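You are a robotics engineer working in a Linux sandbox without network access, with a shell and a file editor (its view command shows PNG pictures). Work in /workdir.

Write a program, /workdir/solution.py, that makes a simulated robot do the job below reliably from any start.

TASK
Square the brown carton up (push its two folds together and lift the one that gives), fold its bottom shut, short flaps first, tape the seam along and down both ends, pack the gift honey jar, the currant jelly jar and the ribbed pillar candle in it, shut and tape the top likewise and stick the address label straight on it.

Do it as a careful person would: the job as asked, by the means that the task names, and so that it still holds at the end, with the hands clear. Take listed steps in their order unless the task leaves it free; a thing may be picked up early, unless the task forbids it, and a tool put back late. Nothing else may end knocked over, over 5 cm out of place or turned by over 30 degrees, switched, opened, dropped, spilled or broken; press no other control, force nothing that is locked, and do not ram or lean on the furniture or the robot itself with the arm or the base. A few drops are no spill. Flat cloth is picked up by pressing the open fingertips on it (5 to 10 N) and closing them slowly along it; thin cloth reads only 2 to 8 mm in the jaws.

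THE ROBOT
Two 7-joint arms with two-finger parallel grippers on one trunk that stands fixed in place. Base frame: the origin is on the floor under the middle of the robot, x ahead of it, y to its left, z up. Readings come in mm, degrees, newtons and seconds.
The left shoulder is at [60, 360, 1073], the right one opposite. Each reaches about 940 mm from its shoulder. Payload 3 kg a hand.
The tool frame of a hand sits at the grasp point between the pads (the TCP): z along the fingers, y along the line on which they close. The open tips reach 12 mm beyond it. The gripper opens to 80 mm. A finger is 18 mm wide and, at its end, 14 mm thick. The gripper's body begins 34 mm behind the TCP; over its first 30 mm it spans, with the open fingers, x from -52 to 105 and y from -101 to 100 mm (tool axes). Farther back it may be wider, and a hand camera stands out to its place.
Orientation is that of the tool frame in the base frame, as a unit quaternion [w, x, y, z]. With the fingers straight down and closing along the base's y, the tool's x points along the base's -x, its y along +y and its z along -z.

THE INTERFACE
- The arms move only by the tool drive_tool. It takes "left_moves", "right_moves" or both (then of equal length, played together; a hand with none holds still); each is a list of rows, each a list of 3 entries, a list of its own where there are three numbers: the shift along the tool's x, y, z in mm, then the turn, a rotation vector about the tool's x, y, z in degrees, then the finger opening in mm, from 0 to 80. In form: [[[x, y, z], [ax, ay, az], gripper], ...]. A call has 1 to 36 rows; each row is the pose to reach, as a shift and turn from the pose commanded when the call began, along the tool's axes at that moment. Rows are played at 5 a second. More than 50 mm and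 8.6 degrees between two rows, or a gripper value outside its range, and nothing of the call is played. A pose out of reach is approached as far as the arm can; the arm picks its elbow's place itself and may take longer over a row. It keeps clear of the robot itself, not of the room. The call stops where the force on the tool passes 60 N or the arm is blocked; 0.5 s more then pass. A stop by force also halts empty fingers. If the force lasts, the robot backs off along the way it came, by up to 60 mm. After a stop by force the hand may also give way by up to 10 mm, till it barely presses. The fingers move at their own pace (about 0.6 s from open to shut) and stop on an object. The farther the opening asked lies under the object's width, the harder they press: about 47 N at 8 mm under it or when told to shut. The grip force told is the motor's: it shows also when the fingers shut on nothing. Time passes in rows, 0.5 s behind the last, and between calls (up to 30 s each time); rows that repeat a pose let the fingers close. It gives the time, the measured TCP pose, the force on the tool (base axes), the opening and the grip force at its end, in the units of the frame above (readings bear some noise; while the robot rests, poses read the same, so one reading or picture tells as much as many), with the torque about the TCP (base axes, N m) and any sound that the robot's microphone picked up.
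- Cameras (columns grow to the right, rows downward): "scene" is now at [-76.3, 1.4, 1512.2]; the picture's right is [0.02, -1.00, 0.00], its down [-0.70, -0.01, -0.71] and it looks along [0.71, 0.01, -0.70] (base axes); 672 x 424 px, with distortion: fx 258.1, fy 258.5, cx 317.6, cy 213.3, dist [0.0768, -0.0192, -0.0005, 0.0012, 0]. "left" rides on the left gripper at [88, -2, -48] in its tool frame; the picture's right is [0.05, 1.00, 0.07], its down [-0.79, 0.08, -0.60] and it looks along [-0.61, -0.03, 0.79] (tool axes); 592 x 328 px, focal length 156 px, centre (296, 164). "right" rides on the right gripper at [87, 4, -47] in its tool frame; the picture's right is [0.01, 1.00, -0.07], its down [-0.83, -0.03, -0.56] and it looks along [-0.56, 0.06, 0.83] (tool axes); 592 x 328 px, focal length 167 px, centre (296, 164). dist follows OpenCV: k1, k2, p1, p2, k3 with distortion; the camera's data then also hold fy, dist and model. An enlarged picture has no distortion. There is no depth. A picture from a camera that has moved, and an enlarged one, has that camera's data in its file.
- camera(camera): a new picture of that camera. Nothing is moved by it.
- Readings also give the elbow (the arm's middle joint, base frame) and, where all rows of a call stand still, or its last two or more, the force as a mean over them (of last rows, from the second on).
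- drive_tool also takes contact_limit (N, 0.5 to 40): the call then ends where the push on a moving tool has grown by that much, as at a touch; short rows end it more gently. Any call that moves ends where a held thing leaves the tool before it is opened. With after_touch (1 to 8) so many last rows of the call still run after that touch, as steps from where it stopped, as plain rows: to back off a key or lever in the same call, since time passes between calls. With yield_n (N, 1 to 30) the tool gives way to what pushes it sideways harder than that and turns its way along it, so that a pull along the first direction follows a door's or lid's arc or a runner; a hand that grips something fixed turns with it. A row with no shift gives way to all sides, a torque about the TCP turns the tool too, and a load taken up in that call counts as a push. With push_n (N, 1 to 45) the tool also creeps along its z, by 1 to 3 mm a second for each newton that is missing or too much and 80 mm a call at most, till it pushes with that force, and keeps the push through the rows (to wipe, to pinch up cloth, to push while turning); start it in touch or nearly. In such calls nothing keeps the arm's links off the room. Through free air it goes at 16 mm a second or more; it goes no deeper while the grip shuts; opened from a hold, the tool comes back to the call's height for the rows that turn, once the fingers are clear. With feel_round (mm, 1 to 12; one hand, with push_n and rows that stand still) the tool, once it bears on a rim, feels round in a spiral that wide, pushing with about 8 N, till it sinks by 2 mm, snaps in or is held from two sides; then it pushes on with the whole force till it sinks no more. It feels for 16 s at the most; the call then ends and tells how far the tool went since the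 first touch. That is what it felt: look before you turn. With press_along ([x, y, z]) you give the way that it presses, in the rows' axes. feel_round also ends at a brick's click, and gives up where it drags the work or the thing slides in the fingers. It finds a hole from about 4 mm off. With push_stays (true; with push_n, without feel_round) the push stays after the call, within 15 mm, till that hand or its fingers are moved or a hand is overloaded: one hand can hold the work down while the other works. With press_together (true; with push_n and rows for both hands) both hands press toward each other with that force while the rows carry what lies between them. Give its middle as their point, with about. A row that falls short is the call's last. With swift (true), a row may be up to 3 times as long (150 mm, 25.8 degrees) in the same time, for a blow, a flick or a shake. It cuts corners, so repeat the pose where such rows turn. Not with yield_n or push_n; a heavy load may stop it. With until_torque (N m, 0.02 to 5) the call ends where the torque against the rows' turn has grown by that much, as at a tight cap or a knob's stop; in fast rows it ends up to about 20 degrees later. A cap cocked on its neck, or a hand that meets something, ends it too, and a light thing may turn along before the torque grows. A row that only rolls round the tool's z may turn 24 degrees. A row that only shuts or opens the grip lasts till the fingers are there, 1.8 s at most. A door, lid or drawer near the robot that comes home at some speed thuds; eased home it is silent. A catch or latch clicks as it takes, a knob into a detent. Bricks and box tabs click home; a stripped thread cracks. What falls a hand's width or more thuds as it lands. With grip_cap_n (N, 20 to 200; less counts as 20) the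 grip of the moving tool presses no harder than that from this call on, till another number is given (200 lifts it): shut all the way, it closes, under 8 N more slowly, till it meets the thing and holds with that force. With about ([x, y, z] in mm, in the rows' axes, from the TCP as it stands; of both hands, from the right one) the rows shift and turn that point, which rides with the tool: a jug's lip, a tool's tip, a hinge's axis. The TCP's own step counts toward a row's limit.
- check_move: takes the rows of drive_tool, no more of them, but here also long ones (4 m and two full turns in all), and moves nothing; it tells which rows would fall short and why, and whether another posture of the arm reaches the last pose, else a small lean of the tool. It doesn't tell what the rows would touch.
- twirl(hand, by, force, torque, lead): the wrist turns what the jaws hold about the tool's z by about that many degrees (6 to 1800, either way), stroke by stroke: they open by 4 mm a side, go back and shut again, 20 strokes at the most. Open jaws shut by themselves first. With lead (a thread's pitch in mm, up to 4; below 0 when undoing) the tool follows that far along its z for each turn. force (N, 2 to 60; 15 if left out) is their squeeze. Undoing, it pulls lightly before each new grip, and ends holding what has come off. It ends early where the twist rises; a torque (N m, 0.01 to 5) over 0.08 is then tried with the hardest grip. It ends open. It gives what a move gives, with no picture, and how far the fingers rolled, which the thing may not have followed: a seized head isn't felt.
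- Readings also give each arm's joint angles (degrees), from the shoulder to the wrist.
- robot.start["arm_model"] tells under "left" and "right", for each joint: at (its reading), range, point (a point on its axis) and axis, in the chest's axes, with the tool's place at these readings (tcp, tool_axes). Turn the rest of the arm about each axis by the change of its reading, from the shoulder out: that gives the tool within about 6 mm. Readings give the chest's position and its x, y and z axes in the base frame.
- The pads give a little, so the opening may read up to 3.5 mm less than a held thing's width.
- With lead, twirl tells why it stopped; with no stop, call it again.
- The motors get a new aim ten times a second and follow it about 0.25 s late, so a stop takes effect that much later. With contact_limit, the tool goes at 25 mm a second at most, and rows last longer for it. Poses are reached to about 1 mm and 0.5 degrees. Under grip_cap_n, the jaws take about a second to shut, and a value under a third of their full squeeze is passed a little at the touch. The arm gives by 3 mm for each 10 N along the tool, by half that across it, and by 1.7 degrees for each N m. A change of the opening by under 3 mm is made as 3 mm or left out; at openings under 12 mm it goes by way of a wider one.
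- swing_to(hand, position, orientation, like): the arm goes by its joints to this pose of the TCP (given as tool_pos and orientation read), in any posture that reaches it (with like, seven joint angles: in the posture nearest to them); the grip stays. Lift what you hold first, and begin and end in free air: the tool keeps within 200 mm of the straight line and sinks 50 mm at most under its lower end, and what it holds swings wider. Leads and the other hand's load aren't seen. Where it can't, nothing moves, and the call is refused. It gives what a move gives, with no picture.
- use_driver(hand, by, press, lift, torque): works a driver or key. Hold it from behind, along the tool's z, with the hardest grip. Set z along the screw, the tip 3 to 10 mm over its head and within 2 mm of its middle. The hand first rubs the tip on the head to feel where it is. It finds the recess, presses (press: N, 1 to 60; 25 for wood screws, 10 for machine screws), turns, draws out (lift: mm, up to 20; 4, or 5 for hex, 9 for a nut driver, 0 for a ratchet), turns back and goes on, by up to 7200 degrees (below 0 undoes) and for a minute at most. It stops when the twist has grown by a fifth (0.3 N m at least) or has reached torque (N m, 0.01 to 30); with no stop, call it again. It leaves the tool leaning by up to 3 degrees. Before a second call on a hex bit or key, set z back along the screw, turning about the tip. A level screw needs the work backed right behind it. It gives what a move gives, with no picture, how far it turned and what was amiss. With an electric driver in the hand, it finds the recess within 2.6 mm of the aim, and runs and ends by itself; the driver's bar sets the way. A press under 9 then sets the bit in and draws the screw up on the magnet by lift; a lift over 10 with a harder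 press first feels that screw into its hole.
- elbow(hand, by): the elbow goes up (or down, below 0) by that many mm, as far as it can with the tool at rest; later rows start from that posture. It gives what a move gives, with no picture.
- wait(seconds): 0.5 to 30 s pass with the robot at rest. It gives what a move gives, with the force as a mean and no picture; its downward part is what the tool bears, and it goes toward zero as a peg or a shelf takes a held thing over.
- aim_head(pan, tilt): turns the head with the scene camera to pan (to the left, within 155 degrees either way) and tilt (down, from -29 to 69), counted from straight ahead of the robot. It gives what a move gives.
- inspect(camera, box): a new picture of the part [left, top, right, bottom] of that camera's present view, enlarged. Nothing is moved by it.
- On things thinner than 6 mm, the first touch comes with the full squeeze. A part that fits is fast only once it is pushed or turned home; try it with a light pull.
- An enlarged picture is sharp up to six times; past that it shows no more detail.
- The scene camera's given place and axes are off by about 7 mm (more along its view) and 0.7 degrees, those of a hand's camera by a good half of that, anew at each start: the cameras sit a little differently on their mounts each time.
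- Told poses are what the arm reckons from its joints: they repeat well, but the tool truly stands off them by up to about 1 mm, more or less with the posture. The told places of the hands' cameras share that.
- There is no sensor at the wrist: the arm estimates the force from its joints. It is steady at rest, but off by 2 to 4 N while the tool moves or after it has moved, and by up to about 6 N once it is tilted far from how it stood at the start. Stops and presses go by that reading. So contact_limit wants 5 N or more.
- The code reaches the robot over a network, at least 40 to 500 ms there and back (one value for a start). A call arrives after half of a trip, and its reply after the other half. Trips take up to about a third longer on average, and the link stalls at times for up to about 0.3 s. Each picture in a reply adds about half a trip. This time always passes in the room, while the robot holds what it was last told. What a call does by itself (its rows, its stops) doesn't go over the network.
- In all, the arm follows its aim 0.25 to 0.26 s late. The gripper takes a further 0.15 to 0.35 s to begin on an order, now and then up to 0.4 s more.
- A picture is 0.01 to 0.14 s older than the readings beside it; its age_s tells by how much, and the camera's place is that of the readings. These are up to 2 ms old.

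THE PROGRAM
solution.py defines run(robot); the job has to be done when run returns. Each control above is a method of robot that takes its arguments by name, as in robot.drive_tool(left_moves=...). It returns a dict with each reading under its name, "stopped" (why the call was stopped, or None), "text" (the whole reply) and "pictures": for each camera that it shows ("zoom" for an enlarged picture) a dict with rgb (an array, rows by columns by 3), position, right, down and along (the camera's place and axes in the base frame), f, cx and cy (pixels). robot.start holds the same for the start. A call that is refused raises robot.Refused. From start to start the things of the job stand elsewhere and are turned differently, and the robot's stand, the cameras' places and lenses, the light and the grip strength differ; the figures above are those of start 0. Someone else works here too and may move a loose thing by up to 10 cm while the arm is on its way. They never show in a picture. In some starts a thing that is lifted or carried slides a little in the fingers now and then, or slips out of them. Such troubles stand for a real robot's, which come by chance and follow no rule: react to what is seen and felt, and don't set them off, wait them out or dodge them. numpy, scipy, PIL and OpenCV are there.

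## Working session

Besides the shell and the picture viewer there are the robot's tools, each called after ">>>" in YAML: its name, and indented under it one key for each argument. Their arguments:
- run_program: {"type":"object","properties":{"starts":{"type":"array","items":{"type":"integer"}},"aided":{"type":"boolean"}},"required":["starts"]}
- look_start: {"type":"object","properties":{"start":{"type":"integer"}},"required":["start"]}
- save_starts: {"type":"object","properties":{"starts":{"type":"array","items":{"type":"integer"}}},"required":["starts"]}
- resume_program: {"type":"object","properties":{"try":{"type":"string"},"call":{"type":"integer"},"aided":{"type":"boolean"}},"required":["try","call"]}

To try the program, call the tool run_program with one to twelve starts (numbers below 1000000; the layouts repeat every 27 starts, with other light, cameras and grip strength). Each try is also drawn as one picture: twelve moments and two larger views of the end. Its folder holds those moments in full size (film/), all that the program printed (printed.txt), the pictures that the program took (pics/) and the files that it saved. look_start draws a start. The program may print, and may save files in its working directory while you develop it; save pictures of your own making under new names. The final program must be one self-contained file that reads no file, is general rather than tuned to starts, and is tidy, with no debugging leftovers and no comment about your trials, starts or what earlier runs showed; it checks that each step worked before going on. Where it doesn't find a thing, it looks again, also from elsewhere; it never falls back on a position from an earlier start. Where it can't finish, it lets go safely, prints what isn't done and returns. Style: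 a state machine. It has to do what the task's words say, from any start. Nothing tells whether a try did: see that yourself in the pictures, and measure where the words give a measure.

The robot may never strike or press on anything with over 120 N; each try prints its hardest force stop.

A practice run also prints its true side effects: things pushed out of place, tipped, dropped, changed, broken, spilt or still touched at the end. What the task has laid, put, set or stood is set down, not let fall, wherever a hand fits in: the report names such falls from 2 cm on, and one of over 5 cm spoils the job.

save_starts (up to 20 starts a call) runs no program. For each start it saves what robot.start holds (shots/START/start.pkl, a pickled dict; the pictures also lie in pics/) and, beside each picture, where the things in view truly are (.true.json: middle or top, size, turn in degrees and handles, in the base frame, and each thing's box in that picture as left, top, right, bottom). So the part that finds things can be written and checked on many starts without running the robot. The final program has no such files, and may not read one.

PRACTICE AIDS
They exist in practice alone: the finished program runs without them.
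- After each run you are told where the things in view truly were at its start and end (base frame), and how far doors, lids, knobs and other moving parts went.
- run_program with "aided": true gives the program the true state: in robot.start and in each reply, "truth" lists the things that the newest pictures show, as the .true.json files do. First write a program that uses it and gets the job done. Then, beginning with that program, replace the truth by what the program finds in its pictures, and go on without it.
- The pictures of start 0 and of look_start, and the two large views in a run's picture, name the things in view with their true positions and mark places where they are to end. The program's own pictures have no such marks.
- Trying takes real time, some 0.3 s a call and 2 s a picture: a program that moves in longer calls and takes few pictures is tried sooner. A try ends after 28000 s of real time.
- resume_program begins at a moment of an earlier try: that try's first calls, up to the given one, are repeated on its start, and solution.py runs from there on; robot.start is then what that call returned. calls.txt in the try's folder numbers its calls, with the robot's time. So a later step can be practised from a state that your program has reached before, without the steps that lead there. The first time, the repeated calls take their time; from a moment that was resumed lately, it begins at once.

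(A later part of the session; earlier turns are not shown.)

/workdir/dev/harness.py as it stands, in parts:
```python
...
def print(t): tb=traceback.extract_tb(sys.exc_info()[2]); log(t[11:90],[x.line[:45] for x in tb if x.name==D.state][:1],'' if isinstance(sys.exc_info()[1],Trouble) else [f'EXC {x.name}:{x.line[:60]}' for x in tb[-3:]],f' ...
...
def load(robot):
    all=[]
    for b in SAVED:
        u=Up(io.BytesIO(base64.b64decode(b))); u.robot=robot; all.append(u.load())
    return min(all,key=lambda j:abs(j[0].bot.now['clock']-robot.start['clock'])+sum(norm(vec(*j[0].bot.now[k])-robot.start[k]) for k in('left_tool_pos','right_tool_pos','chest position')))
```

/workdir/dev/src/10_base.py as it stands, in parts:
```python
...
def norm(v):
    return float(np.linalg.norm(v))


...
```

```bash
cd /workdir/dev; cat src/50_scripts.py src/10_base.py
```

```text
# ---------------------------------------------------------------- the hands on the carton
# A script is a dict of named parts; a part is a list of (left pose, right pose), None holding still.

def lanes(script):
    """The paths of the two hands through a whole script, side by side."""
    pairs = [pair for part in script.values() for pair in part]
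    paths = {}
    for hand, poses in zip(HANDS, zip(*pairs)):
        last = next((pose for pose in poses if pose), None)
        if last:
            paths[hand] = [last := pose or last for pose in poses]
    return paths


def lefts(poses):
    return [(pose, None) for pose in poses]


def rights(poses):
    return [(None, pose) for pose in poses]


def only(hand, poses):
    return lefts(poses) if hand == "left" else rights(poses)


def pusher(point, out, lean, side, gap=80.0, pitch=0.0):
    """An open hand outside a flap, its inner finger on a point.

    The hand leans outward by lean and is turned about out by pitch; side picks where its camera is.
    """
    R = turn(out, pitch) @ axes(leaning(out, lean), y=out * side)
    corner = FINGER_HALF_WIDTH * min(1.0, abs(pitch) / 10) * -np.sign(R[2, 0])
    return Pose.touching(point, R, (corner, -side * (gap / 2 + FINGER_THICKNESS), FINGER_END), gap)


def square_script(flat, lying):
    """The left finger stops the left fold; the right hand takes the right fold, lifts it and leans it over.

    Of flat and lying, c is the middle of the wall that rests on the table.
    """
    def stop(box, ahead, tilt):
        point = box.at(ahead - 110, 0, 18 * sin(tilt))
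        return Pose.touching(point, axes(leaning(-box.u, tilt), x=-box.u), (-FINGER_HALF_WIDTH, 0, FINGER_END), 40)

    def hook(box, along, height, tilt):
        return Pose.touching(box.at(along, 0, height), axes(leaning(box.u, tilt), y=-box.u), (0, -40, FINGER_END), 80)

    def opening(angle):
        share = np.interp(angle, [30, 100], [0, 1])
        box = Box(flat.c + (lying.c - flat.c) * share, flat.yaw + (lying.yaw - flat.yaw) * share)
        squeeze = np.interp(angle, [10, 40], [5.5, 1.5])
        height = np.interp(angle, [2, 30, 60, 90], [3.9, 1, -1, -4]) + 160 * sin(angle)
        return (stop(box, squeeze - max(0, 5 - 81 * cos(angle) / sin(angle)), np.interp(angle, [30, 70], [8, 33])),
                hook(box, 110 + 160 * cos(angle) - squeeze, height, np.interp(angle, [30, 70], [9, 5.7])))

    def over(angle, height):
        return hook(lying, 108.5 + 160 * cos(min(angle, 128)), 160 * sin(angle) - 1 + height, 5.7)

    last = opening(108)[0]
    over_folds = [(stop(flat, -15, 8).up(lift), hook(flat, 282, 9.5 + lift, 9)) for lift in (110, 25, 0.2)]
    return {"approach": over_folds[:2],
            "land": over_folds[2:],
            "squeeze": [(stop(flat, 4, 8), hook(flat, 265, 9.5, 9))],
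            "give": [opening(angle) for angle in (5, 10, 15, 20, 30)],
            "open": [opening(angle) for angle in (40, 50, 60, 70, 80, 90, 100, 108)],
            "clear": lefts([last.by(10 * Z - 30 * lying.u), last.by(200 * Z - 100 * lying.u)]),
            "lean": rights([over(angle, -4) for angle in (113, 120, 127, 133)]),
            "crease": rights([over(141, -4)]),
            "leave": rights([over(angle, 0) for angle in (130, 120, 110, 100, 90)] + [over(90, 30), over(90, 80)])}


def stand_script(lying, upright, slant):
    """The right hand pinches the upper bottom flap of the lying tube and stands the tube up by it."""
    edge = lying.at(163 * cos(lying.corner), 0, 2 + 163 * sin(lying.corner)) - lying.v * 130
    grasp = Pose(edge + lying.v * 12, axes(heading(lying.yaw + 90 + slant), y=Z), 0)
    end = upright.at(0, 81.5, 120)

    def raised(share):
        angle = 90 * share
        p = grasp.p + (end - grasp.p) * share ** 2
        p[2] = lying.c[2] + 248 * sin(angle) + 165 * cos(angle) + np.interp(share, [0, 0.2, 1], [10, 45, 30])
        return Pose(p, turn(Z, (upright.yaw - lying.yaw) * share) @ turn(lying.u, -angle) @ grasp.R, 0)

    back, down = -grasp.R[:, 2], replace(raised(1), p=end)
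    return {"approach": rights([grasp.by(back * 70 + Z * 60).jaws(44), grasp.by(back * 45).jaws(44)]),
            "reach": rights([grasp.jaws(44)]),
            "raise": rights([raised(share) for share in np.linspace(0, 1, 13)[1:]]),
            "set down": rights([down]),
            "leave": rights([down.up(60).jaws(30)])}


def spread_script(found, box, for_packing):
    """Bends the right long flap out, so that a hand fits in; for packing also the left and the near one.

    The left hand pinches its flap, draws the carton from where it is found to box, and holds it for the right hand.
    Then the right hand holds it for the left.
    """
    def pinch(box):
        return Pose(box.on_flap(LEFT, 0, 70, CARD / 2, -45), axes(-Z, x=-box.u), 0)

    def right(angle):
        return Pose.touching(box.on_flap(RIGHT, angle, 62, 0, 45), axes(-Z, x=-box.v),
                             (FINGER_HALF_WIDTH, 0, FINGER_END), 0)

    def left(angle):
        return Pose.touching(box.on_flap(LEFT, angle, 60, 0, -45), axes(-Z, x=-box.u), (0, -22, FINGER_END), 44)

    def near(angle):
        return Pose.touching(box.on_flap(NEAR, angle, 66, 0, 62), axes(-Z, x=-box.u),
                             (FINGER_HALF_WIDTH, 0, FINGER_END), 0)

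    script = {"approach": [(pinch(found).up(55).jaws(44), right(10).by(Z * 60 - box.v * 110))],
              "straddle": lefts([pinch(found).jaws(44)]),
              "draw": lefts([pinch(found).up(4), pinch(box).up(4), pinch(box).up(-2)]),
              "enter": rights([right(10).up(45), right(10)]),
              "bend right": rights([right(-angle) for angle in range(0, 121, 15)]),
              "off right": rights([right(-90), right(-60), right(-40)])}
    if not for_packing:
        return {**script, "leave": [(pinch(box).up(60).jaws(44), right(-40).up(80))]}
    anchor = Pose.touching(box.at(30, -HALF_WIDTH, LONG_HINGE[1] + 1), axes(leaning(-box.v, 28), x=-box.v),
                           (FINGER_HALF_WIDTH, 0, FINGER_END), 60)
    return {**script,
            "anchor": rights([anchor.up(25), anchor.up(-3)]),
            "bend left": lefts([left(-angle) for angle in np.linspace(0, 100, 8)]),
            "off left": lefts([left(-80), left(-55), left(-35), left(-35).up(65), near(26).up(45), near(26)]),
            "bend near": lefts([near(angle) for angle in (0, -20, -42)]),
            "leave": lefts([near(-15), near(10)]) + [(near(10).up(70), anchor.by(Z * 110 - box.v * 40))]}


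def short_flaps_script(found, box, first, flared, furthest):
    """Creases the short flaps inward: the left hand the near one, the right hand the far one.

    While the hand named first does so, the other one pinches its own flap and pulls the carton square by it, into box.
    Then the first holds the carton down by the edge of its wall.
    """
    second = "right" if first == "left" else "left"
    side = {"left": NEAR, "right": FAR}

    def pinch(box):
        right = -heading(box.yaw + box.corner)
        return Pose(box.on_flap(side[second], 0, 70, CARD / 2, -12), axes(leaning(right, 32 * side[second][0]), x=right), 0)

    def push(hand, angle, reach, gap=80, lean=12):
        point, out = box.on_flap(side[hand], angle, reach, aside=-12), box.out(side[hand])
        return pusher(point, out, lean, 1, gap) if hand == "left" else pusher(point, out, 0, -1, gap, 8)

    def behind(hand):
        return push(hand, 0, 62, 0, 0).by(box.out(side[hand]) * (50 if flared and hand == "left" else 18))

    def tip(hand):
        return only(hand, [push(hand, 0, 62, 0, 0), push(hand, 15, 60, 20, 4), push(hand, 30, 58, 50), push(hand, 42, 55)])

    def crease(hand):
        return only(hand, [push(hand, angle, reach) for angle, reach in ((60, 52), (75, 48), (90, 48), (furthest, 48))])

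    def off(hand):
        return [push(hand, 80, 48), push(hand, 60, 48), push(hand, 40, 50)]

    def pair(of_first, of_second):
        return (of_first, of_second) if first == "left" else (of_second, of_first)

    anchor, yaw, fixed = push(first, 90, 10, lean=4), box.yaw + 90 - found.corner, side[first][0] * SHORT_HINGE[0]
    skew = Box(box.at(fixed) - heading(yaw) * fixed, yaw, found.corner)
    return {"approach": [pair(behind(first).by(Z * 70 + box.out(side[first]) * 15), pinch(found).up(55).jaws(44))],
            "straddle": only(second, [pinch(found).jaws(44)]),
            "draw": only(second, [pinch(found).up(4), pinch(skew).up(4), pinch(skew)]),
            "behind first": only(first, [behind(first)]),
            "tip first": tip(first),
            "square": only(second, [pinch(box).up(-2)]),
            "crease first": crease(first),
            "anchor": only(first, off(first) + [anchor.up(30), anchor.up(-3)]),
            "behind second": only(second, [pinch(box).up(40).jaws(16), behind(second).up(45), behind(second)]),
            "crease second": tip(second) + crease(second),
            "leave": only(second, off(second)) + [pair(anchor.up(120), off(second)[-1].up(80))]}


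def fork_pose(box, angle, gap, lift=0.0):
    """The left hand with one finger on the left long flap; at 90 degrees the other holds the right one."""
    point = box.on_flap(LEFT, angle, 62, aside=-85) - box.v * gap / 2
    return Pose.touching(point, axes(leaning(-box.u, 8), x=-box.u), (0, 0, FINGER_END), gap).up(lift + 1.2)


def long_flaps_script(box, flaps, sides, pitch):
    """Folds the long flaps over the short ones, which the right hand keeps down, since creases spring back.

    One hand or the other holds the carton all the time; the left ends holding both long flaps.
    """
    def scooping(wall, side, aside, pitch, spread):
        """The flap lies between the jaws of a leaning hand, whose outer finger lifts it and folds it over."""
        out = box.out(wall)
        R = turn(out, pitch) @ axes(leaning(out, 33), y=out * side)

        def pose(angle, reach, gap, corner=0.0):
            spot = (-FINGER_HALF_WIDTH * np.sign(round(R[2, 0], 3)), side * (gap / 2 + corner), FINGER_END)
            return Pose.touching(box.on_flap(wall, angle, reach, aside=aside), R, spot, gap)

        lifting = [pose(angle, FLAP, 80).by(R[:, 2] * 28) for angle in np.linspace(spread - 5, -33, 4) if spread < -28]
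        poses = lifting + [pose(-15, 56, 70), pose(0, 58, 60), pose(20, 58, 44), pose(40, 55, 40), pose(57, 54, 40),
                           pose(72, 40, 30, FINGER_THICKNESS), pose(90, 40, 0, FINGER_THICKNESS)]
        first = poses[0].by(out * (32 if lifting else 6))
        return [first.up(70), first], poses + [poses[-1].up(-5)]

    fork = partial(fork_pose, box)
    behind_left, left = scooping(LEFT, sides[0], -55, -pitch, flaps[2])
    behind_right, right = scooping(RIGHT, sides[1], 60, 0, flaps[3])
    keeper = Pose(box.at(0, -77.5, LONG_HINGE[1] + FINGER_END), axes(-Z, x=-box.v), 80)
    return {
        "approach": [(behind_left[0], keeper.up(110)), (behind_left[1], keeper.up(60))],
        "keep": rights([keeper.up(-2)]),
        "fold left": lefts(left),
        "behind right": rights([keeper.by(Z * 45 - box.v * 45)] + behind_right),
        "fold right": rights(right),
        "release": lefts([left[-1].by(Z * 70 + box.v * 40), fork(12, 60, 50)]),
        "fork": lefts([fork(12, 60), fork(30, 60), fork(45, 50), fork(60, 36), fork(75, 36), fork(90, 36),
                       fork(90, 36, -6)]),
        "leave": rights([right[-1].by(Z * 80 - box.v * 40), right[-1].by(Z * 150 - box.v * 130)])}


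def flip_script(box, goal, dips, kind):
    """The right hand pinches the near end of a long flap that the carton stands on, and rolls the carton over.

    Its inner finger has to push the short flap beside it inward, so the left hand holds the carton down.
    """
    def facing(share):
        u, dip = heading(box.yaw + (goal.yaw - box.yaw) * share), np.interp(share, [0, 1], dips)
        return axes(u * cos(dip) - Z * sin(dip), x=Z) @ turn(Z, -180 * share)

    along, across, table = 8 - HALF_LENGTH, HALF_WIDTH - CARD / 2, box.c[2] - ON_FLAPS
    grasp = Pose(box.at(along, across, 42 - ON_FLAPS), facing(0), 0)
    end = Pose(goal.at(along, -across, ON_FLAPS - 42), facing(1), 0)
    corners = np.array([box.at(a * HALF_LENGTH, b * HALF_WIDTH, up) - grasp.p
                        for a in (-1, 1) for b in (-1, 1) for up in (-ON_FLAPS, LID)]) @ grasp.R

    def rolled(share):
        around = corners @ facing(share).T
        p = box.c + (goal.c - box.c) * share - around.mean(0)
        p[2] = table + max(25 - around[:, 2].min(), np.interp(share, [0, 0.3], [65, 150]))
        return Pose(p, facing(share), 0)

    brace = brace_pose(box, kind)
    beside = brace.up(130).by(box.v * 200 - box.u * 60)
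    return {"approach": [(beside, grasp.by(Z * 100 - box.u * 50 - box.v * 130).jaws(24)), (None, grasp.by(-box.u * 32).jaws(24)),
                         *lefts([brace.up(40), brace.up(6)])],
            "brace": lefts([brace.up(-3)]),
            "reach": rights([grasp.jaws(24)]),
            "clear": lefts([brace.up(40), beside]),
            "roll": rights([rolled(share) for share in np.linspace(0, 1, 13)]),
            "set down": rights([end.up(25), end]),
            "leave": rights([end.by(-goal.u * 36).jaws(24), end.by(Z * 150 - goal.u * 40).jaws(24)])}


def carry_script(hand, start, end, lift):
    """A hand takes a thing from above at start, and carries it to end, lift over the table."""
    return {"approach": only(hand, [start.by(-start.R[:, 2] * 40 + Z * 80).jaws(80), start.up(60).jaws(80)]),
            "reach": only(hand, [start.up(30).jaws(66), start.jaws(66)]),
            "lift": only(hand, [start.up(15)]),
            "carry": only(hand, [start.up(lift), end.up(start.p[2] + lift - end.p[2])]),
            "lower": only(hand, [end.up(14)]),
            "leave": only(hand, [end.up(40).jaws(62)])}


def righting_script(hand, fallen, height, goal, lean, yaw):
    """A hand that leans toward the top of a fallen good takes it, swings it upright and stands it at goal.

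    Of fallen, c is the good's middle and u points to its top; on the way the hand also turns by yaw.
    """
    grasp = Pose(fallen.at(4), axes(leaning(fallen.u, lean), x=fallen.u * np.sign(45 - lean)), 0)
    end = Pose(goal + Z * (height / 2 + 4), turn(Z, yaw) @ turn(fallen.v, -90) @ grasp.R, 0)
    before, after = (pose.by(-pose.R[:, 2] * 60).jaws(80) for pose in (grasp, end))
    return {"approach": only(hand, [before.up(70), before]),
            "reach": only(hand, [grasp.jaws(80)]),
            "carry": only(hand, [grasp.up(15), grasp.up(35), end.up(25), end.up(14)]),
            "leave": only(hand, [end.jaws(80), after, after.up(80)])}


def nudged(flat, wall, offset, travel):
    """Where the flat carton ends when its far (LEFT) or right (FAR) edge is pushed, offset from the middle."""
    angle = math.degrees(travel * offset / 110 ** 2)
    middle = flat.at(80) - turn(Z, angle / 2) @ Box(flat.c, flat.yaw).out(wall) * travel
    return Box(middle - heading(flat.yaw + angle) * 80, flat.yaw + angle, flat.corner)


def flat_edge(flat, wall, offset):
    out = Box(flat.c, flat.yaw).out(wall)
    return flat.at(80, 0, 2) + out * (191 if wall[0] else 132) + np.cross(Z, out) * offset


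def nudge_script(flat, wall, offset, travel):
    """The open right hand leans over the flat carton and draws it along by an edge."""
    def fingers(travel, gap=0.0):
        box = replace(nudged(flat, wall, offset, travel), corner=90)
        out = box.out(wall)
        point = flat_edge(box, wall, offset) + out * gap
        return Pose.touching(point, axes(leaning(-out, 15 if wall[0] else 28), x=out), (-FINGER_HALF_WIDTH, 0, FINGER_END), 80)

    return {"approach": rights([fingers(0, 16).by(Z * 110 - X * 30), fingers(0, 16).up(16)]),
            "push": rights([fingers(0, 16)] + [fingers(travel * share, 3) for share in np.linspace(0, 1, 6)]),
            "leave": rights([fingers(travel, 8).up(15), fingers(travel, 0).up(110)])}


def showing_script(aside):
    """Both hands show their open fingers to the head camera, near to it and far from it."""
    def showing(*place):
        away = heading(azimuth(place))
        return Pose(vec(*place) + Y * aside, axes(leaning(away, 15), x=-away), 80)

    return {"show": [(showing(450, 160, 1130), showing(450, -260, 1130)), (showing(650, 120, 890), showing(650, -400, 890))]}
"""Sets a flat carton up, tapes its bottom, packs three goods, tapes its top and labels it.

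The job is a state machine (class Job). Lengths are in mm, angles in degrees, forces in N,
places in the robot's base frame.
"""
import math
from collections import Counter
from contextlib import suppress
from dataclasses import dataclass, replace
from functools import cached_property, partial
from itertools import islice, permutations, product

import cv2
import numpy as np
from scipy import ndimage
from scipy.optimize import least_squares
from scipy.spatial.transform import Rotation

HANDS = ("left", "right")
X, Y, Z = np.eye(3)


class Trouble(Exception):
    """A step did not go as it should."""


def require(condition, complaint):
    if not condition:
        raise Trouble(complaint)


# ---------------------------------------------------------------- geometry

def vec(*values):
    return np.array(values, float)


def norm(v):
    return float(np.linalg.norm(v))


def unit(v):
    return np.asarray(v, float) / norm(v)


def sin(angle):
    return math.sin(math.radians(angle))


def cos(angle):
    return math.cos(math.radians(angle))


def heading(angle):
    """The level unit vector at this azimuth."""
    return vec(cos(angle), sin(angle), 0)


def azimuth(v):
    return math.degrees(math.atan2(v[1], v[0]))


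def wrap(angle, period=360):
    return (angle + period / 2) % period - period / 2


def turn(axis, angle):
    return Rotation.from_rotvec(unit(axis) * angle, degrees=True).as_matrix()


def turn_between(a, b):
    """The rotation vector, in the axes of a, that turns a into b."""
    return Rotation.from_matrix(a.T @ b).as_rotvec(degrees=True)


def axes(z, x=None, y=None):
    """Tool axes with this z, and with x or y as near to the given one as can be."""
    z = unit(z)
    if x is None:
        x = np.cross(y, z)
    x = unit(x - z * (x @ z))
    return np.column_stack([x, np.cross(z, x), z])


def leaning(toward, angle):
    """The fingers' direction when the back of the hand leans toward a level direction."""
    return -Z * cos(angle) - toward * sin(angle)


@dataclass(frozen=True, eq=False)
class Pose:
    """Place and axes of a hand's grasp point, and its finger opening."""
    p: np.ndarray
    R: np.ndarray
    gap: float

    @staticmethod
    def touching(point, R, spot, gap):
        """The pose that puts a spot of the hand, given in tool axes, on a point."""
        return Pose(point - R @ np.asarray(spot, float), R, gap)

    def by(self, shift):
        return replace(self, p=self.p + shift)

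    def up(self, height):
        return self.by(Z * height)

    def jaws(self, gap):
        return replace(self, gap=gap)

    def toward(self, other, share):
        step = Rotation.from_rotvec(turn_between(self.R, other.R) * share, degrees=True)
        return Pose(self.p + (other.p - self.p) * share, self.R @ step.as_matrix(), other.gap)

    def steps_to(self, other, length, angle):
        need = max(norm(other.p - self.p) / length, norm(turn_between(self.R, other.R)) / angle)
        return max(1, math.ceil(need - 1e-6))
```

```bash
cd /workdir; ls shots | head -40; python - <<'E'
import json,glob,numpy as np
for s in range(20):
    fs=glob.glob(f'shots/{s}/pics/*scene*.true.json')
    if not fs: continue
    t=json.load(open(fs[0]))
    if s==0: print(type(t), str(t)[:600])
E
cat dev/harness.py | head -80; cat dev/lt.sh; cat dev/tr.sh
```

```text
0
1
10
11
111
12
13
139
14
15
16
167
17
18
19
195
2
223
27
270014
27011
2708
3
4
5
540015
54012
5409
55
6
7
8
81013
8110
83
9
<class 'dict'> {'time_s': 0.0, 'things': [{'name': 'brown carton', 'centre': [772.0, -215.0, 745.0], 'size': [220.0, 96.0, 4.0], 'yaw': -96.0, 'tilt': 0, 'foot_top_z': [743.0, 746.0]}, {'name': 'gift honey jar', 'centre': [678.0, 147.0, 778.0], 'size': [52.0, 52.0, 70.0], 'yaw': 37.0, 'tilt': 0, 'foot_top_z': [743.0, 813.0], 'box': [278, 201, 292, 220]}, {'name': 'brown carton inside', 'top': [730.0, -211.0, 826.0], 'size': [208.0, 148.0], 'yaw': -96.0}, {'name': 'currant jelly jar', 'centre': [652.0, -59.0, 778.0], 'size': [52.0, 52.0, 70.0], 'yaw': 50.0, 'tilt': 0, 'foot_top_z': [743.0, 813.0], 'box': [329


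# ================= development harness =================
import pickle, base64, traceback, sys, os
np.set_printoptions(suppress=True, precision=0, linewidth=200)
_log=open('log.txt','w'); _tr=open('trace.txt','w'); import re
def log(*a):
    _log.write(' '.join(str(x) for x in a)+'\n'); _log.flush()
def print(t): tb=traceback.extract_tb(sys.exc_info()[2]); log(t[11:90],[x.line[:45] for x in tb if x.name==D.state][:1],'' if isinstance(sys.exc_info()[1],Trouble) else [f'EXC {x.name}:{x.line[:60]}' for x in tb[-3:]],f'@{D.n}')
class D: n=0; verbose=False; truth={}; state=''
def fmt(v,k=0): return ','.join(f'{x:.{k}f}' for x in v)
_call=Bot.call
def call(s,name,**k):
    o=_call(s,name,**k); D.n+=1
    st=[x for x in traceback.extract_stack() if x.name not in('_play','move','go','both','shift','call','step','run','<module>','look','g')]
    _tr.write(f"{D.n} {o.get('clock',0):.0f}s {name[:4]} "+'>'.join(x.name for x in st if x.filename==st[-1].filename)[-32:]+' '+''.join(re.findall(r'\["([a-z ]+)"\]',' '.join(x.line or '' for x in st[-3:]))[-1:])+' |'+' |'.join(f" {h[0]}{'*' if h+'_moves' in k or k.get('hand')==h else ''} {fmt(o[h+'_tool_pos'])} F{fmt(o[h+'_force'])} T{fmt(o[h+'_torque'],1)} g{o[h+'_finger_gap']:.1f}/{o[h+'_grasp_force']:.0f}" for h in HANDS if h+'_force' in o).replace('-0,','0,').replace('-0 ','0 ').replace('-0.0','0').replace('0.0','0')+' | '+' '.join(l[:200] for l in o.get('text','').split('\n') if name=='drive_tool' and not l.startswith(('left_','right_','left j','right j','clock','chest','head p')) and 'as much' not in l)+(' TOUCH' if 'as much' in (o.get('stopped') or '') else ' STOP' if o.get('stopped') else '')+'\n'); _tr.flush()
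    if 'truth' in o:
        t=o['truth']; t=t.get('things',t) if isinstance(t,dict) else t
        if name in('camera','inspect','aim_head'): D.truth={x['name']:x for x in t}
    extra=[l[:90] for l in o.get('text','').split('\n') if l.startswith(('heard','the ')) and (D.verbose or l!='heard: rip')]
    if o.get('stopped') and (D.verbose or 'as much as' not in o['stopped']): extra.append('TOUCH' if 'as much as' in o['stopped'] else 'STOP '+o['stopped'][10:85])
    if name=='drive_tool' and (D.verbose or extra):
        f=sys._getframe(1)
        if not extra and 'bear' in [x.name for x in traceback.extract_stack(limit=8)]: return o
        while f.f_code.co_name in('_play','move','go','both','shift','jaws','touch','call'): f=f.f_back
        if extra or f.f_code.co_name not in('swing','park'): log(f' [{D.n}] {f.f_code.co_name}:{f.f_lineno-getattr(f.f_code,"co_firstlineno")}',*[f"{h[0]} {fmt(o[h+'_tool_pos'])} F{fmt(o[h+'_force'])} g{o[h+'_finger_gap']:.0f}" for h in HANDS if h+'_moves' in k or D.verbose==2],*extra)
    elif extra: log(f' [{D.n}]',name,*extra)
    return o
Bot.call=call
_plan=Bot.plan
def plan(s,*a,**k):
    p=_plan(s,*a,**k)
    if p.margin<4 or D.verbose: log(f'   plan {p.choice}/{len(a[0])} margin {p.margin:.0f}')
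    return p
Bot.plan=plan
def carton(tag=''):
    T=D.truth; out=[]
    for k,t in T.items():
        if 'now' in t and (abs(t['now'])>1.5 and 'back wall' not in k and 'right wall' not in k): out.append(k[13:].replace(' bottom flap','B').replace(' top flap','T').replace(' wall','W')+f"={t['now']:.0f}")
    c=T.get('brown carton'); i=T.get('brown carton inside')
    log('   ',tag,' '.join(sorted(out)),(fmt(c['centre']),c['yaw'],c['tilt']) if c else '', (fmt(i['top']),i['yaw']) if i else '')
def peek(bot,pt=None,half=250,cam='scene'):
    o=bot.call('camera',camera=cam)
    if pt is not None:
        P=o['pictures'][cam]; q=np.array([P['right'],P['down'],P['along']])@(pt-P['position']); H,W=P['rgb'].shape[:2]
        u=P['cx']+P['f']*q[0]/q[2]; v=P['cy']+P['f']*q[1]/q[2]; w=P['f']*half/q[2]; h=w*H/W; T=D.truth
        bot.call('inspect',camera=cam,box=[int(x) for x in(max(0,u-w),max(0,v-h),min(W,u+w),min(H,v+h))]); D.truth={**D.truth,**T}
def corner_truth():
    T=D.truth; return T['brown carton left wall']['now'] if 'brown carton left wall' in T else T['brown carton right wall']['now'] if 'brown carton right wall' in T else 88
def run(robot):
    if SAVED:
        job,D.n,state=load(robot); state=START or state
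    else: job=Job(robot); state='prepare'
    try:
        while state not in('end',STOP_AT):
            save(job,state); D.verbose=VERBOSE.get(state,0); D.state=state
            log(f'={state}@{D.n}')
            state=job.step(state) if hasattr(job,'step') else getattr(job,state)()
        save(job,state); log(f'== {state} @{D.n} t={job.bot.now["clock"]:.0f}')
    except Exception:
        e=sys.exc_info(); log('EXC',repr(e[1]),[f'{x.name}:{x.lineno}' for x in traceback.extract_tb(e[2])][1:],[l for l in job.bot.now.get('text','').split('\n') if not l.startswith(('left_','right_','clock','chest','head'))]); log(job.bot.joints('left'),job.bot.joints('right'))
    peek(job.bot,getattr(job,'box',Box(vec(670,-170,850),0)).c,330); carton('end')
import io
class Pk(pickle.Pickler):
    def persistent_id(s,o):
        if o is s.robot: return 'robot'
        if isinstance(o,np.ndarray) and o.dtype==np.uint8 and o.ndim==3: return o.shape
        if isinstance(o,Good): return {CANDLE:'CANDLE',HONEY:'HONEY',JELLY:'JELLY'}[o]
        if isinstance(o,type) and globals().get(o.__name__) is o and o.__module__==Job.__module__: return o.__name__
class Up(pickle.Unpickler):
    def persistent_load(s,k): return s.robot if k=='robot' else np.zeros(k,np.uint8) if isinstance(k,tuple) else globals()[k]
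def save(job,state):
    now=job.bot.now; job.bot.now={k:v for k,v in now.items() if k not in('pictures','truth','text')}
    with open(f'st_{D.n:04d}_{state}.pkl','wb') as f:
        p=Pk(f); p.robot=job.bot.robot; p.dump((job,D.n,state))
    job.bot.now=now
def load(robot):
    all=[]
    for b in SAVED:
        u=Up(io.BytesIO(base64.b64decode(b))); u.robot=robot; all.append(u.load())
#!/bin/bash
# lt.sh RUN : states and troubles only
for d in $(ls -d /workdir/runs/$(printf %03d $1)_* | sort -V); do echo "## ${d##*start}: $(grep -E '^=|^[a-z_]+:|FAIL|BAD|STOP|EXC|label on|thud|backing' $d/log.txt | grep -vE '^=(survey|prepare|feel|find_tube|find_side)' | cut -c1-${2:-150} | sed 's/^=\([a-z]\)[a-z]*_\([a-z][a-z]\)[a-z]*@/\1\2@/; s/^=\([a-z]\{3\}\)[a-z]*@/\1@/' | tr '\n' ' ' | tr -s ' ')"; done
#!/bin/bash
# tr.sh RUN[/START] from to [l|r]
d=$(ls -d /workdir/runs/$(printf %03d ${1%/*})_*$([[ $1 == */* ]] && echo start${1#*/}) | head -1)
awk -F'|' -v a=$2 -v b=$3 -v h=$4 '{split($1,w," "); if(w[1]>=a&&w[1]<=b&&w[3]!="insp"&&w[3]!="swin"){sub(/ [0-9]+s driv/,"",$1); print $1 (h=="r"?"":$2) (h=="l"?"":$3) $4}}' $d/trace.txt | sed 's/[a-z_]*>\([a-z_]*\) /\1 /' | tr -s ' '
```

```bash
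cd /workdir; python - <<'E'
import json,glob,numpy as np
for s in sorted(int(x.split('/')[1]) for x in glob.glob('shots/*')):
    fs=glob.glob(f'shots/{s}/pics/*scene*.true.json')
    if not fs: continue
    t=json.load(open(fs[0]))['things']
    out=[]
    for x in t:
        if any(k in x['name'] for k in('honey','jelly','candle')):
            c=np.array(x['centre'][:2]); out.append(f"{x['name'].split()[1][:3]} {c[0]:.0f},{c[1]:.0f} L{np.linalg.norm(c-[60,360]):.0f} R{np.linalg.norm(c-[60,-360]):.0f}")
    print(s,s%27,' | '.join(out))
E
cd dev; ./lt.sh 84 | cut -c1-900; ./tr.sh 84/0 36 50 l
```

```text
0 0 hon 678,147 L654 R799 | jel 652,-59 L725 R664 | pil 758,200 L716 R895
1 1 hon 610,0 L657 R657 | jel 874,180 L834 R977 | pil 697,44 L711 R754
2 2 hon 735,-83 L807 R730 | jel 754,133 L730 R851 | pil 701,3 L734 R737
3 3 hon 690,-37 L745 R708 | jel 639,101 L634 R740 | pil 598,13 L640 R655
4 4 hon 625,153 L602 R763 | jel 647,36 L670 R708 | pil 747,155 L717 R859
5 5 hon 814,135 L787 R902 | jel 656,23 L685 R708 | pil 703,75 L703 R776
6 6 hon 776,47 L781 R824 | jel 683,3 L718 R721 | pil 695,-139 L808 R672
7 7 hon 621,-4 L669 R664 | jel 726,-41 L777 R738 | pil 714,130 L693 R817
8 8 hon 812,178 L774 R925 | jel 626,36 L652 R691 | pil 718,15 L743 R757
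9 9 hon 807,313 L748 R1005 | jel 709,159 L679 R831 | pil 638,315 L580 R889
10 10 hon 816,256 L763 R975 | jel 730,106 L717 R816 | pil 603,277 L549 R837
11 11 hon 650,47 L668 R717 | jel 648,228 L603 R832 | pil 624,122 L612 R742
12 12 hon 785,79 L778 R848 | jel 586,-28 L654 R622 | pil 683,98 L676 R773
13 13 hon 698,105 L687 R789 | jel 591,45 L617 R668 | pil 569,-91 L680 R576
14 14 hon 664,-61 L736 R674 | jel 886,61 L878 R927 | pil 720,119 L703 R816
15 15 hon 637,263 L585 R849 | jel 774,178 L737 R894 | pil 675,74 L678 R753
16 16 hon 879,52 L875 R917 | jel 790,117 L769 R872 | pil 643,31 L669 R702
17 17 hon 710,127 L690 R812 | jel 751,347 L691 R989 | pil 637,105 L631 R741
18 18 hon 597,284 L542 R839 | jel 688,265 L635 R886 | pil 762,195 L721 R895
19 19 hon 690,101 L681 R781 | jel 613,121 L602 R733 | pil 641,-17 L693 R675
27 0 hon 677,147 L653 R799 | jel 652,-59 L725 R664 | pil 758,200 L716 R895
55 1 hon 610,0 L657 R657 | jel 874,180 L834 R977 | pil 697,44 L711 R754
83 2 hon 735,-84 L808 R729 | jel 754,133 L730 R851 | pil 701,3 L734 R737
111 3 hon 690,-37 L745 R708 | jel 639,101 L634 R740 | pil 598,13 L640 R655
139 4 hon 625,153 L602 R763 | jel 647,36 L670 R708 | pil 747,155 L717 R859
167 5 hon 814,135 L787 R902 | jel 656,23 L685 R708 | pil 703,75 L703 R776
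195 6 hon 776,47 L781 R824 | jel 683,3 L718 R721 | pil 695,-139 L808 R672
223 7 hon 621,-4 L669 R664 | jel 726,-41 L777 R738 | pil 714,130 L693 R817
2708 8 hon 812,178 L774 R925 | jel 626,36 L652 R691 | pil 718,15 L743 R757
5409 9 hon 807,313 L748 R1005 | jel 709,159 L679 R831 | pil 638,315 L580 R889
8110 10 hon 816,256 L763 R975 | jel 730,106 L717 R816 | pil 603,277 L549 R837
27011 11 hon 650,47 L668 R717 | jel 648,228 L603 R832 | pil 624,122 L612 R742
54012 12 hon 785,79 L778 R848 | jel 586,-28 L654 R622 | pil 683,98 L676 R773
81013 13 hon 698,105 L687 R789 | jel 591,45 L617 R668 | pil 569,-91 L680 R576
270014 14 hon 664,-61 L736 R674 | jel 886,61 L878 R927 | pil 720,119 L703 R816
540015 15 hon 637,263 L585 R849 | jel 774,178 L737 R894 | pil 675,74 L678 R753
## 0: cwa@30 [38] carry:17 l 652,-60,900 F-1,-0,0 g25 STOP row 4 (left hand): the held thing left the tool; the commanded pose is now clear_way: stopped in row 4 (left hand): the held thing left the tool; the comm ['self.move_aside(min(self.in_way, key=lambda g'] @38 good jel [652.0, -23.0, 769.0]90 FAIL good jel [652.0, -23.0, 769.0]90 FAIL cwa@56 good jel [652.0, -23.0, 769.0]90 FAIL clear_way: the jelly jar is not to be seen from the left hand ['self.move_aside(min(self.in_way, key=lambda g'] @60 good jel [652.0, -23.0, 769.0]90 FAIL good jel [652.0, -23.0, 769.0]90 FAIL cwa@77 good jel [652.0, -23.0, 769.0]90 FAIL clear_way: the jelly jar is not to be seen from the left hand ['self.move_aside(min(self.in_way, key=lambda g'] @81 == end @85 t=107 
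## 1: cwa@30 cwa@57 nud@85 squ@103 sup@121 lyin 684,-110,-26,88 fit 0.20 FAIL spr@134 fsh@152 flo@179 fold_long: the right hand finds nothing firm to press on ['bot.bear("right", 26)'] @189 fca@194 flo@196 fgu@219 tap@230 cta@300 check_tape: the near end is not taped ['require(eyes.end_is_taped(self.box, -1, "scen'] @304 fca@306 hsh@309 fgu@315 tap@326 tape: the gun's roller does not find the end wall ['run.descend()'] @375 fca@384 hsh@387 fgu@393 tap@404 tape: the gun's roller does not find the end wall ['run.descend()'] @453 fca@462 hsh@465 fgu@471 tap@482 cta@552 check_tape: the near end is not taped ['require(eyes.end_is_taped(self.box, -1, "scen'] @556 fca@558 hsh@561 fgu@567 tap@578 tape: the gun's roller does not find the end wall ['run.descend()'] @630 == end @639 t=1430 
## 2: cwa@30 cwa@57 nud@85 squ@103 sup@121 lyin 681,-112,-26,88 fit 0.28 FAIL spr@134 fsh@153 flo@184 fgu@207 tap@218 cta@288 check_tape: the near end is not taped ['require(eyes.end_is_taped(self.box, -1, "scen'] @292 fca@294 hsh@297 fgu@303 tap@314 cta@378 check_tape: the near end is not taped ['require(eyes.end_is_taped(self.box, -1, "scen'] @382 fca@384 hsh@387 fgu@393 tap@404 cta@467 check_tape: the near end is not taped ['require(eyes.end_is_taped(self.box, -1, "scen'] @471 == end @473 t=1048 
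## 3: cwa@30 cwa@57 squ@85 sup@103 lyin 677,-111,-26,88 fit 0.26 FAIL spr@116 fsh@135 flo@164 fgu@187 tap@198 cta@261 tov@271 spr@292 pac@317 pack: the honey jar is out of reach ['self.move_aside(good, card_balls(slabs(box, s'] @321 pac@324 pack: the honey jar is out of reach ['self.move_aside(good, card_balls(slabs(box, s'] @328 pac@330 pack: the honey jar is out of reach ['self.move_aside(good, card_balls(slabs(box, s'] @334 == end @336 t=626 
## 4: cwa@30 nud@57 nud@75 squ@93 sup@111 lyin 700,-111,-26,88 fit 0.27 FAIL spr@124 fsh@142 flo@171 fold_long: the right hand finds nothing firm to press on ['bot.bear("right", 26)'] @181 fca@186 flo@188 fgu@210 tap@221 tape: the gun's roller does not find the end wall ['run.descend()'] @268 [271] put_back:6 r 784,-572,873 F0,3,-0 g0 heard: thud STOP row 14 (right hand): the held thing left the tool; the commanded pose is n backing off: stopped in row 14 (right hand): the held thing left the tool; the [] @271 fca@277 hsh@280 fgu@286 gun ? FAIL gun ? FAIL fetch_gun: the tape gun is not to be seen ['gun = eyes.seek("right", eyes.gun)'] @290 fgu@292 gun ? FAIL gun ? FAIL fetch_gun: the tape gun is not to be seen ['gun = eyes.seek("right", eyes.gun)'] @296 fgu@298 gun ? FAIL gun ? FAIL fetch_gun: the tape gun is not to be seen ['gun = eyes.seek("right", eyes.gun)'] @302 == end @306 t=692 
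## 6: cwa@30 cwa@57 clear_way: there is no room for the pillar candle ['self.move_aside(min(self.in_way, key=lambda g'] @58 cwa@70 nud@98 nud@116 squ@134 sup@152 lyin 691,-142,-26,88 fit 0.24 FAIL spr@165 fsh@184 flo@209 fgu@233 tap@244 tape: the gun's roller does not find the end wall ['run.descend()'] @289 fca@298 hsh@301 fgu@307 tap@318 tape: the gun's roller does not find the end wall ['run.descend()'] @363 fca@372 hsh@375 fgu@381 tap@392 tape: the gun's roller does not find the end wall ['run.descend()'] @437 == end @446 t=917 
## 13: cwa@30 cwa@57 nud@85 nud@103 squ@121 sup@139 lyin 665,-167,-27,88 fit 0.24 FAIL spr@152 spread: a hand met something in its way ['bot.gently(script["bend right"])'] @165 fca@172 hsh@175 hold_shut: a hand met something in its way ['bot.gently(script["fork"])'] @179 fca@183 hsh@186 hold_shut: the arms cannot reach the work ['script = bot.begin([{"approach": lefts([fork.'] @186 fca@188 hsh@191 hold_shut: the arms cannot reach the work ['script = bot.begin([{"approach": lefts([fork.'] @191 == end @193 t=462 
## 17: cwa@30 cwa@46 cwa@73 nud@101 squ@119 sup@137 lyin 711,-110,-26,88 fit 0.24 FAIL spr@150 fsh@169 flo@194 fgu@219 tap@230 tape: the gun's roller does not find the end wall ['run.descend()'] @277 fca@286 hsh@289 fgu@295 tap@306 tape: the gun's roller does not find the end wall ['run.descend()'] @357 fca@366 hsh@369 fgu@375 tap@386 cta@449 check_tape: the near end is not taped ['require(eyes.end_is_taped(self.box, -1, "scen'] @453 fca@455 hsh@458 fgu@464 fetch_gun: the arms cannot reach the work ['self.taping = script = bot.begin([tape_script'] @466 fgu@468 fetch_gun: the arms cannot reach the work ['self.taping = script = bot.begin([tape_script'] @470 fgu@472 fetch_gun: the arms cannot reach the work ['self.taping = script = bot.begin([tape_script']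 @474 == end @478 t=959 
36 clear_way>move_aside>jaws l* 652,-60,809 F1,0,1 T-0.1,0.1,0 g43.4/28 
37 clear_way>carry lift l* 652,-59,824 F0,0,-3 T0,0,-0.1 g43.4/29 
38 clear_way>carry carry l* 652,-60,900 F-1,0,0 T0,-0.1,0 g25.2/0 stopped in row 4 (left hand): the held thing left the tool; the commanded pose is now the measured one STOP
39 50s wait back_off l 652,-60,900 F-1,0,1 T0,0,0.1 g1.0/0 
40 jaws l* 652,-60,900 F-1,0,1 T0,0,0.1 g17.0/0 
41 back_off l* 653,-59,1029 F-1,0,0 T0.1,0,0.1 g17.0/0 
42 park l* 533,120,1072 F1,-1,0 T0.2,0.2,0 g17.0/0 
```

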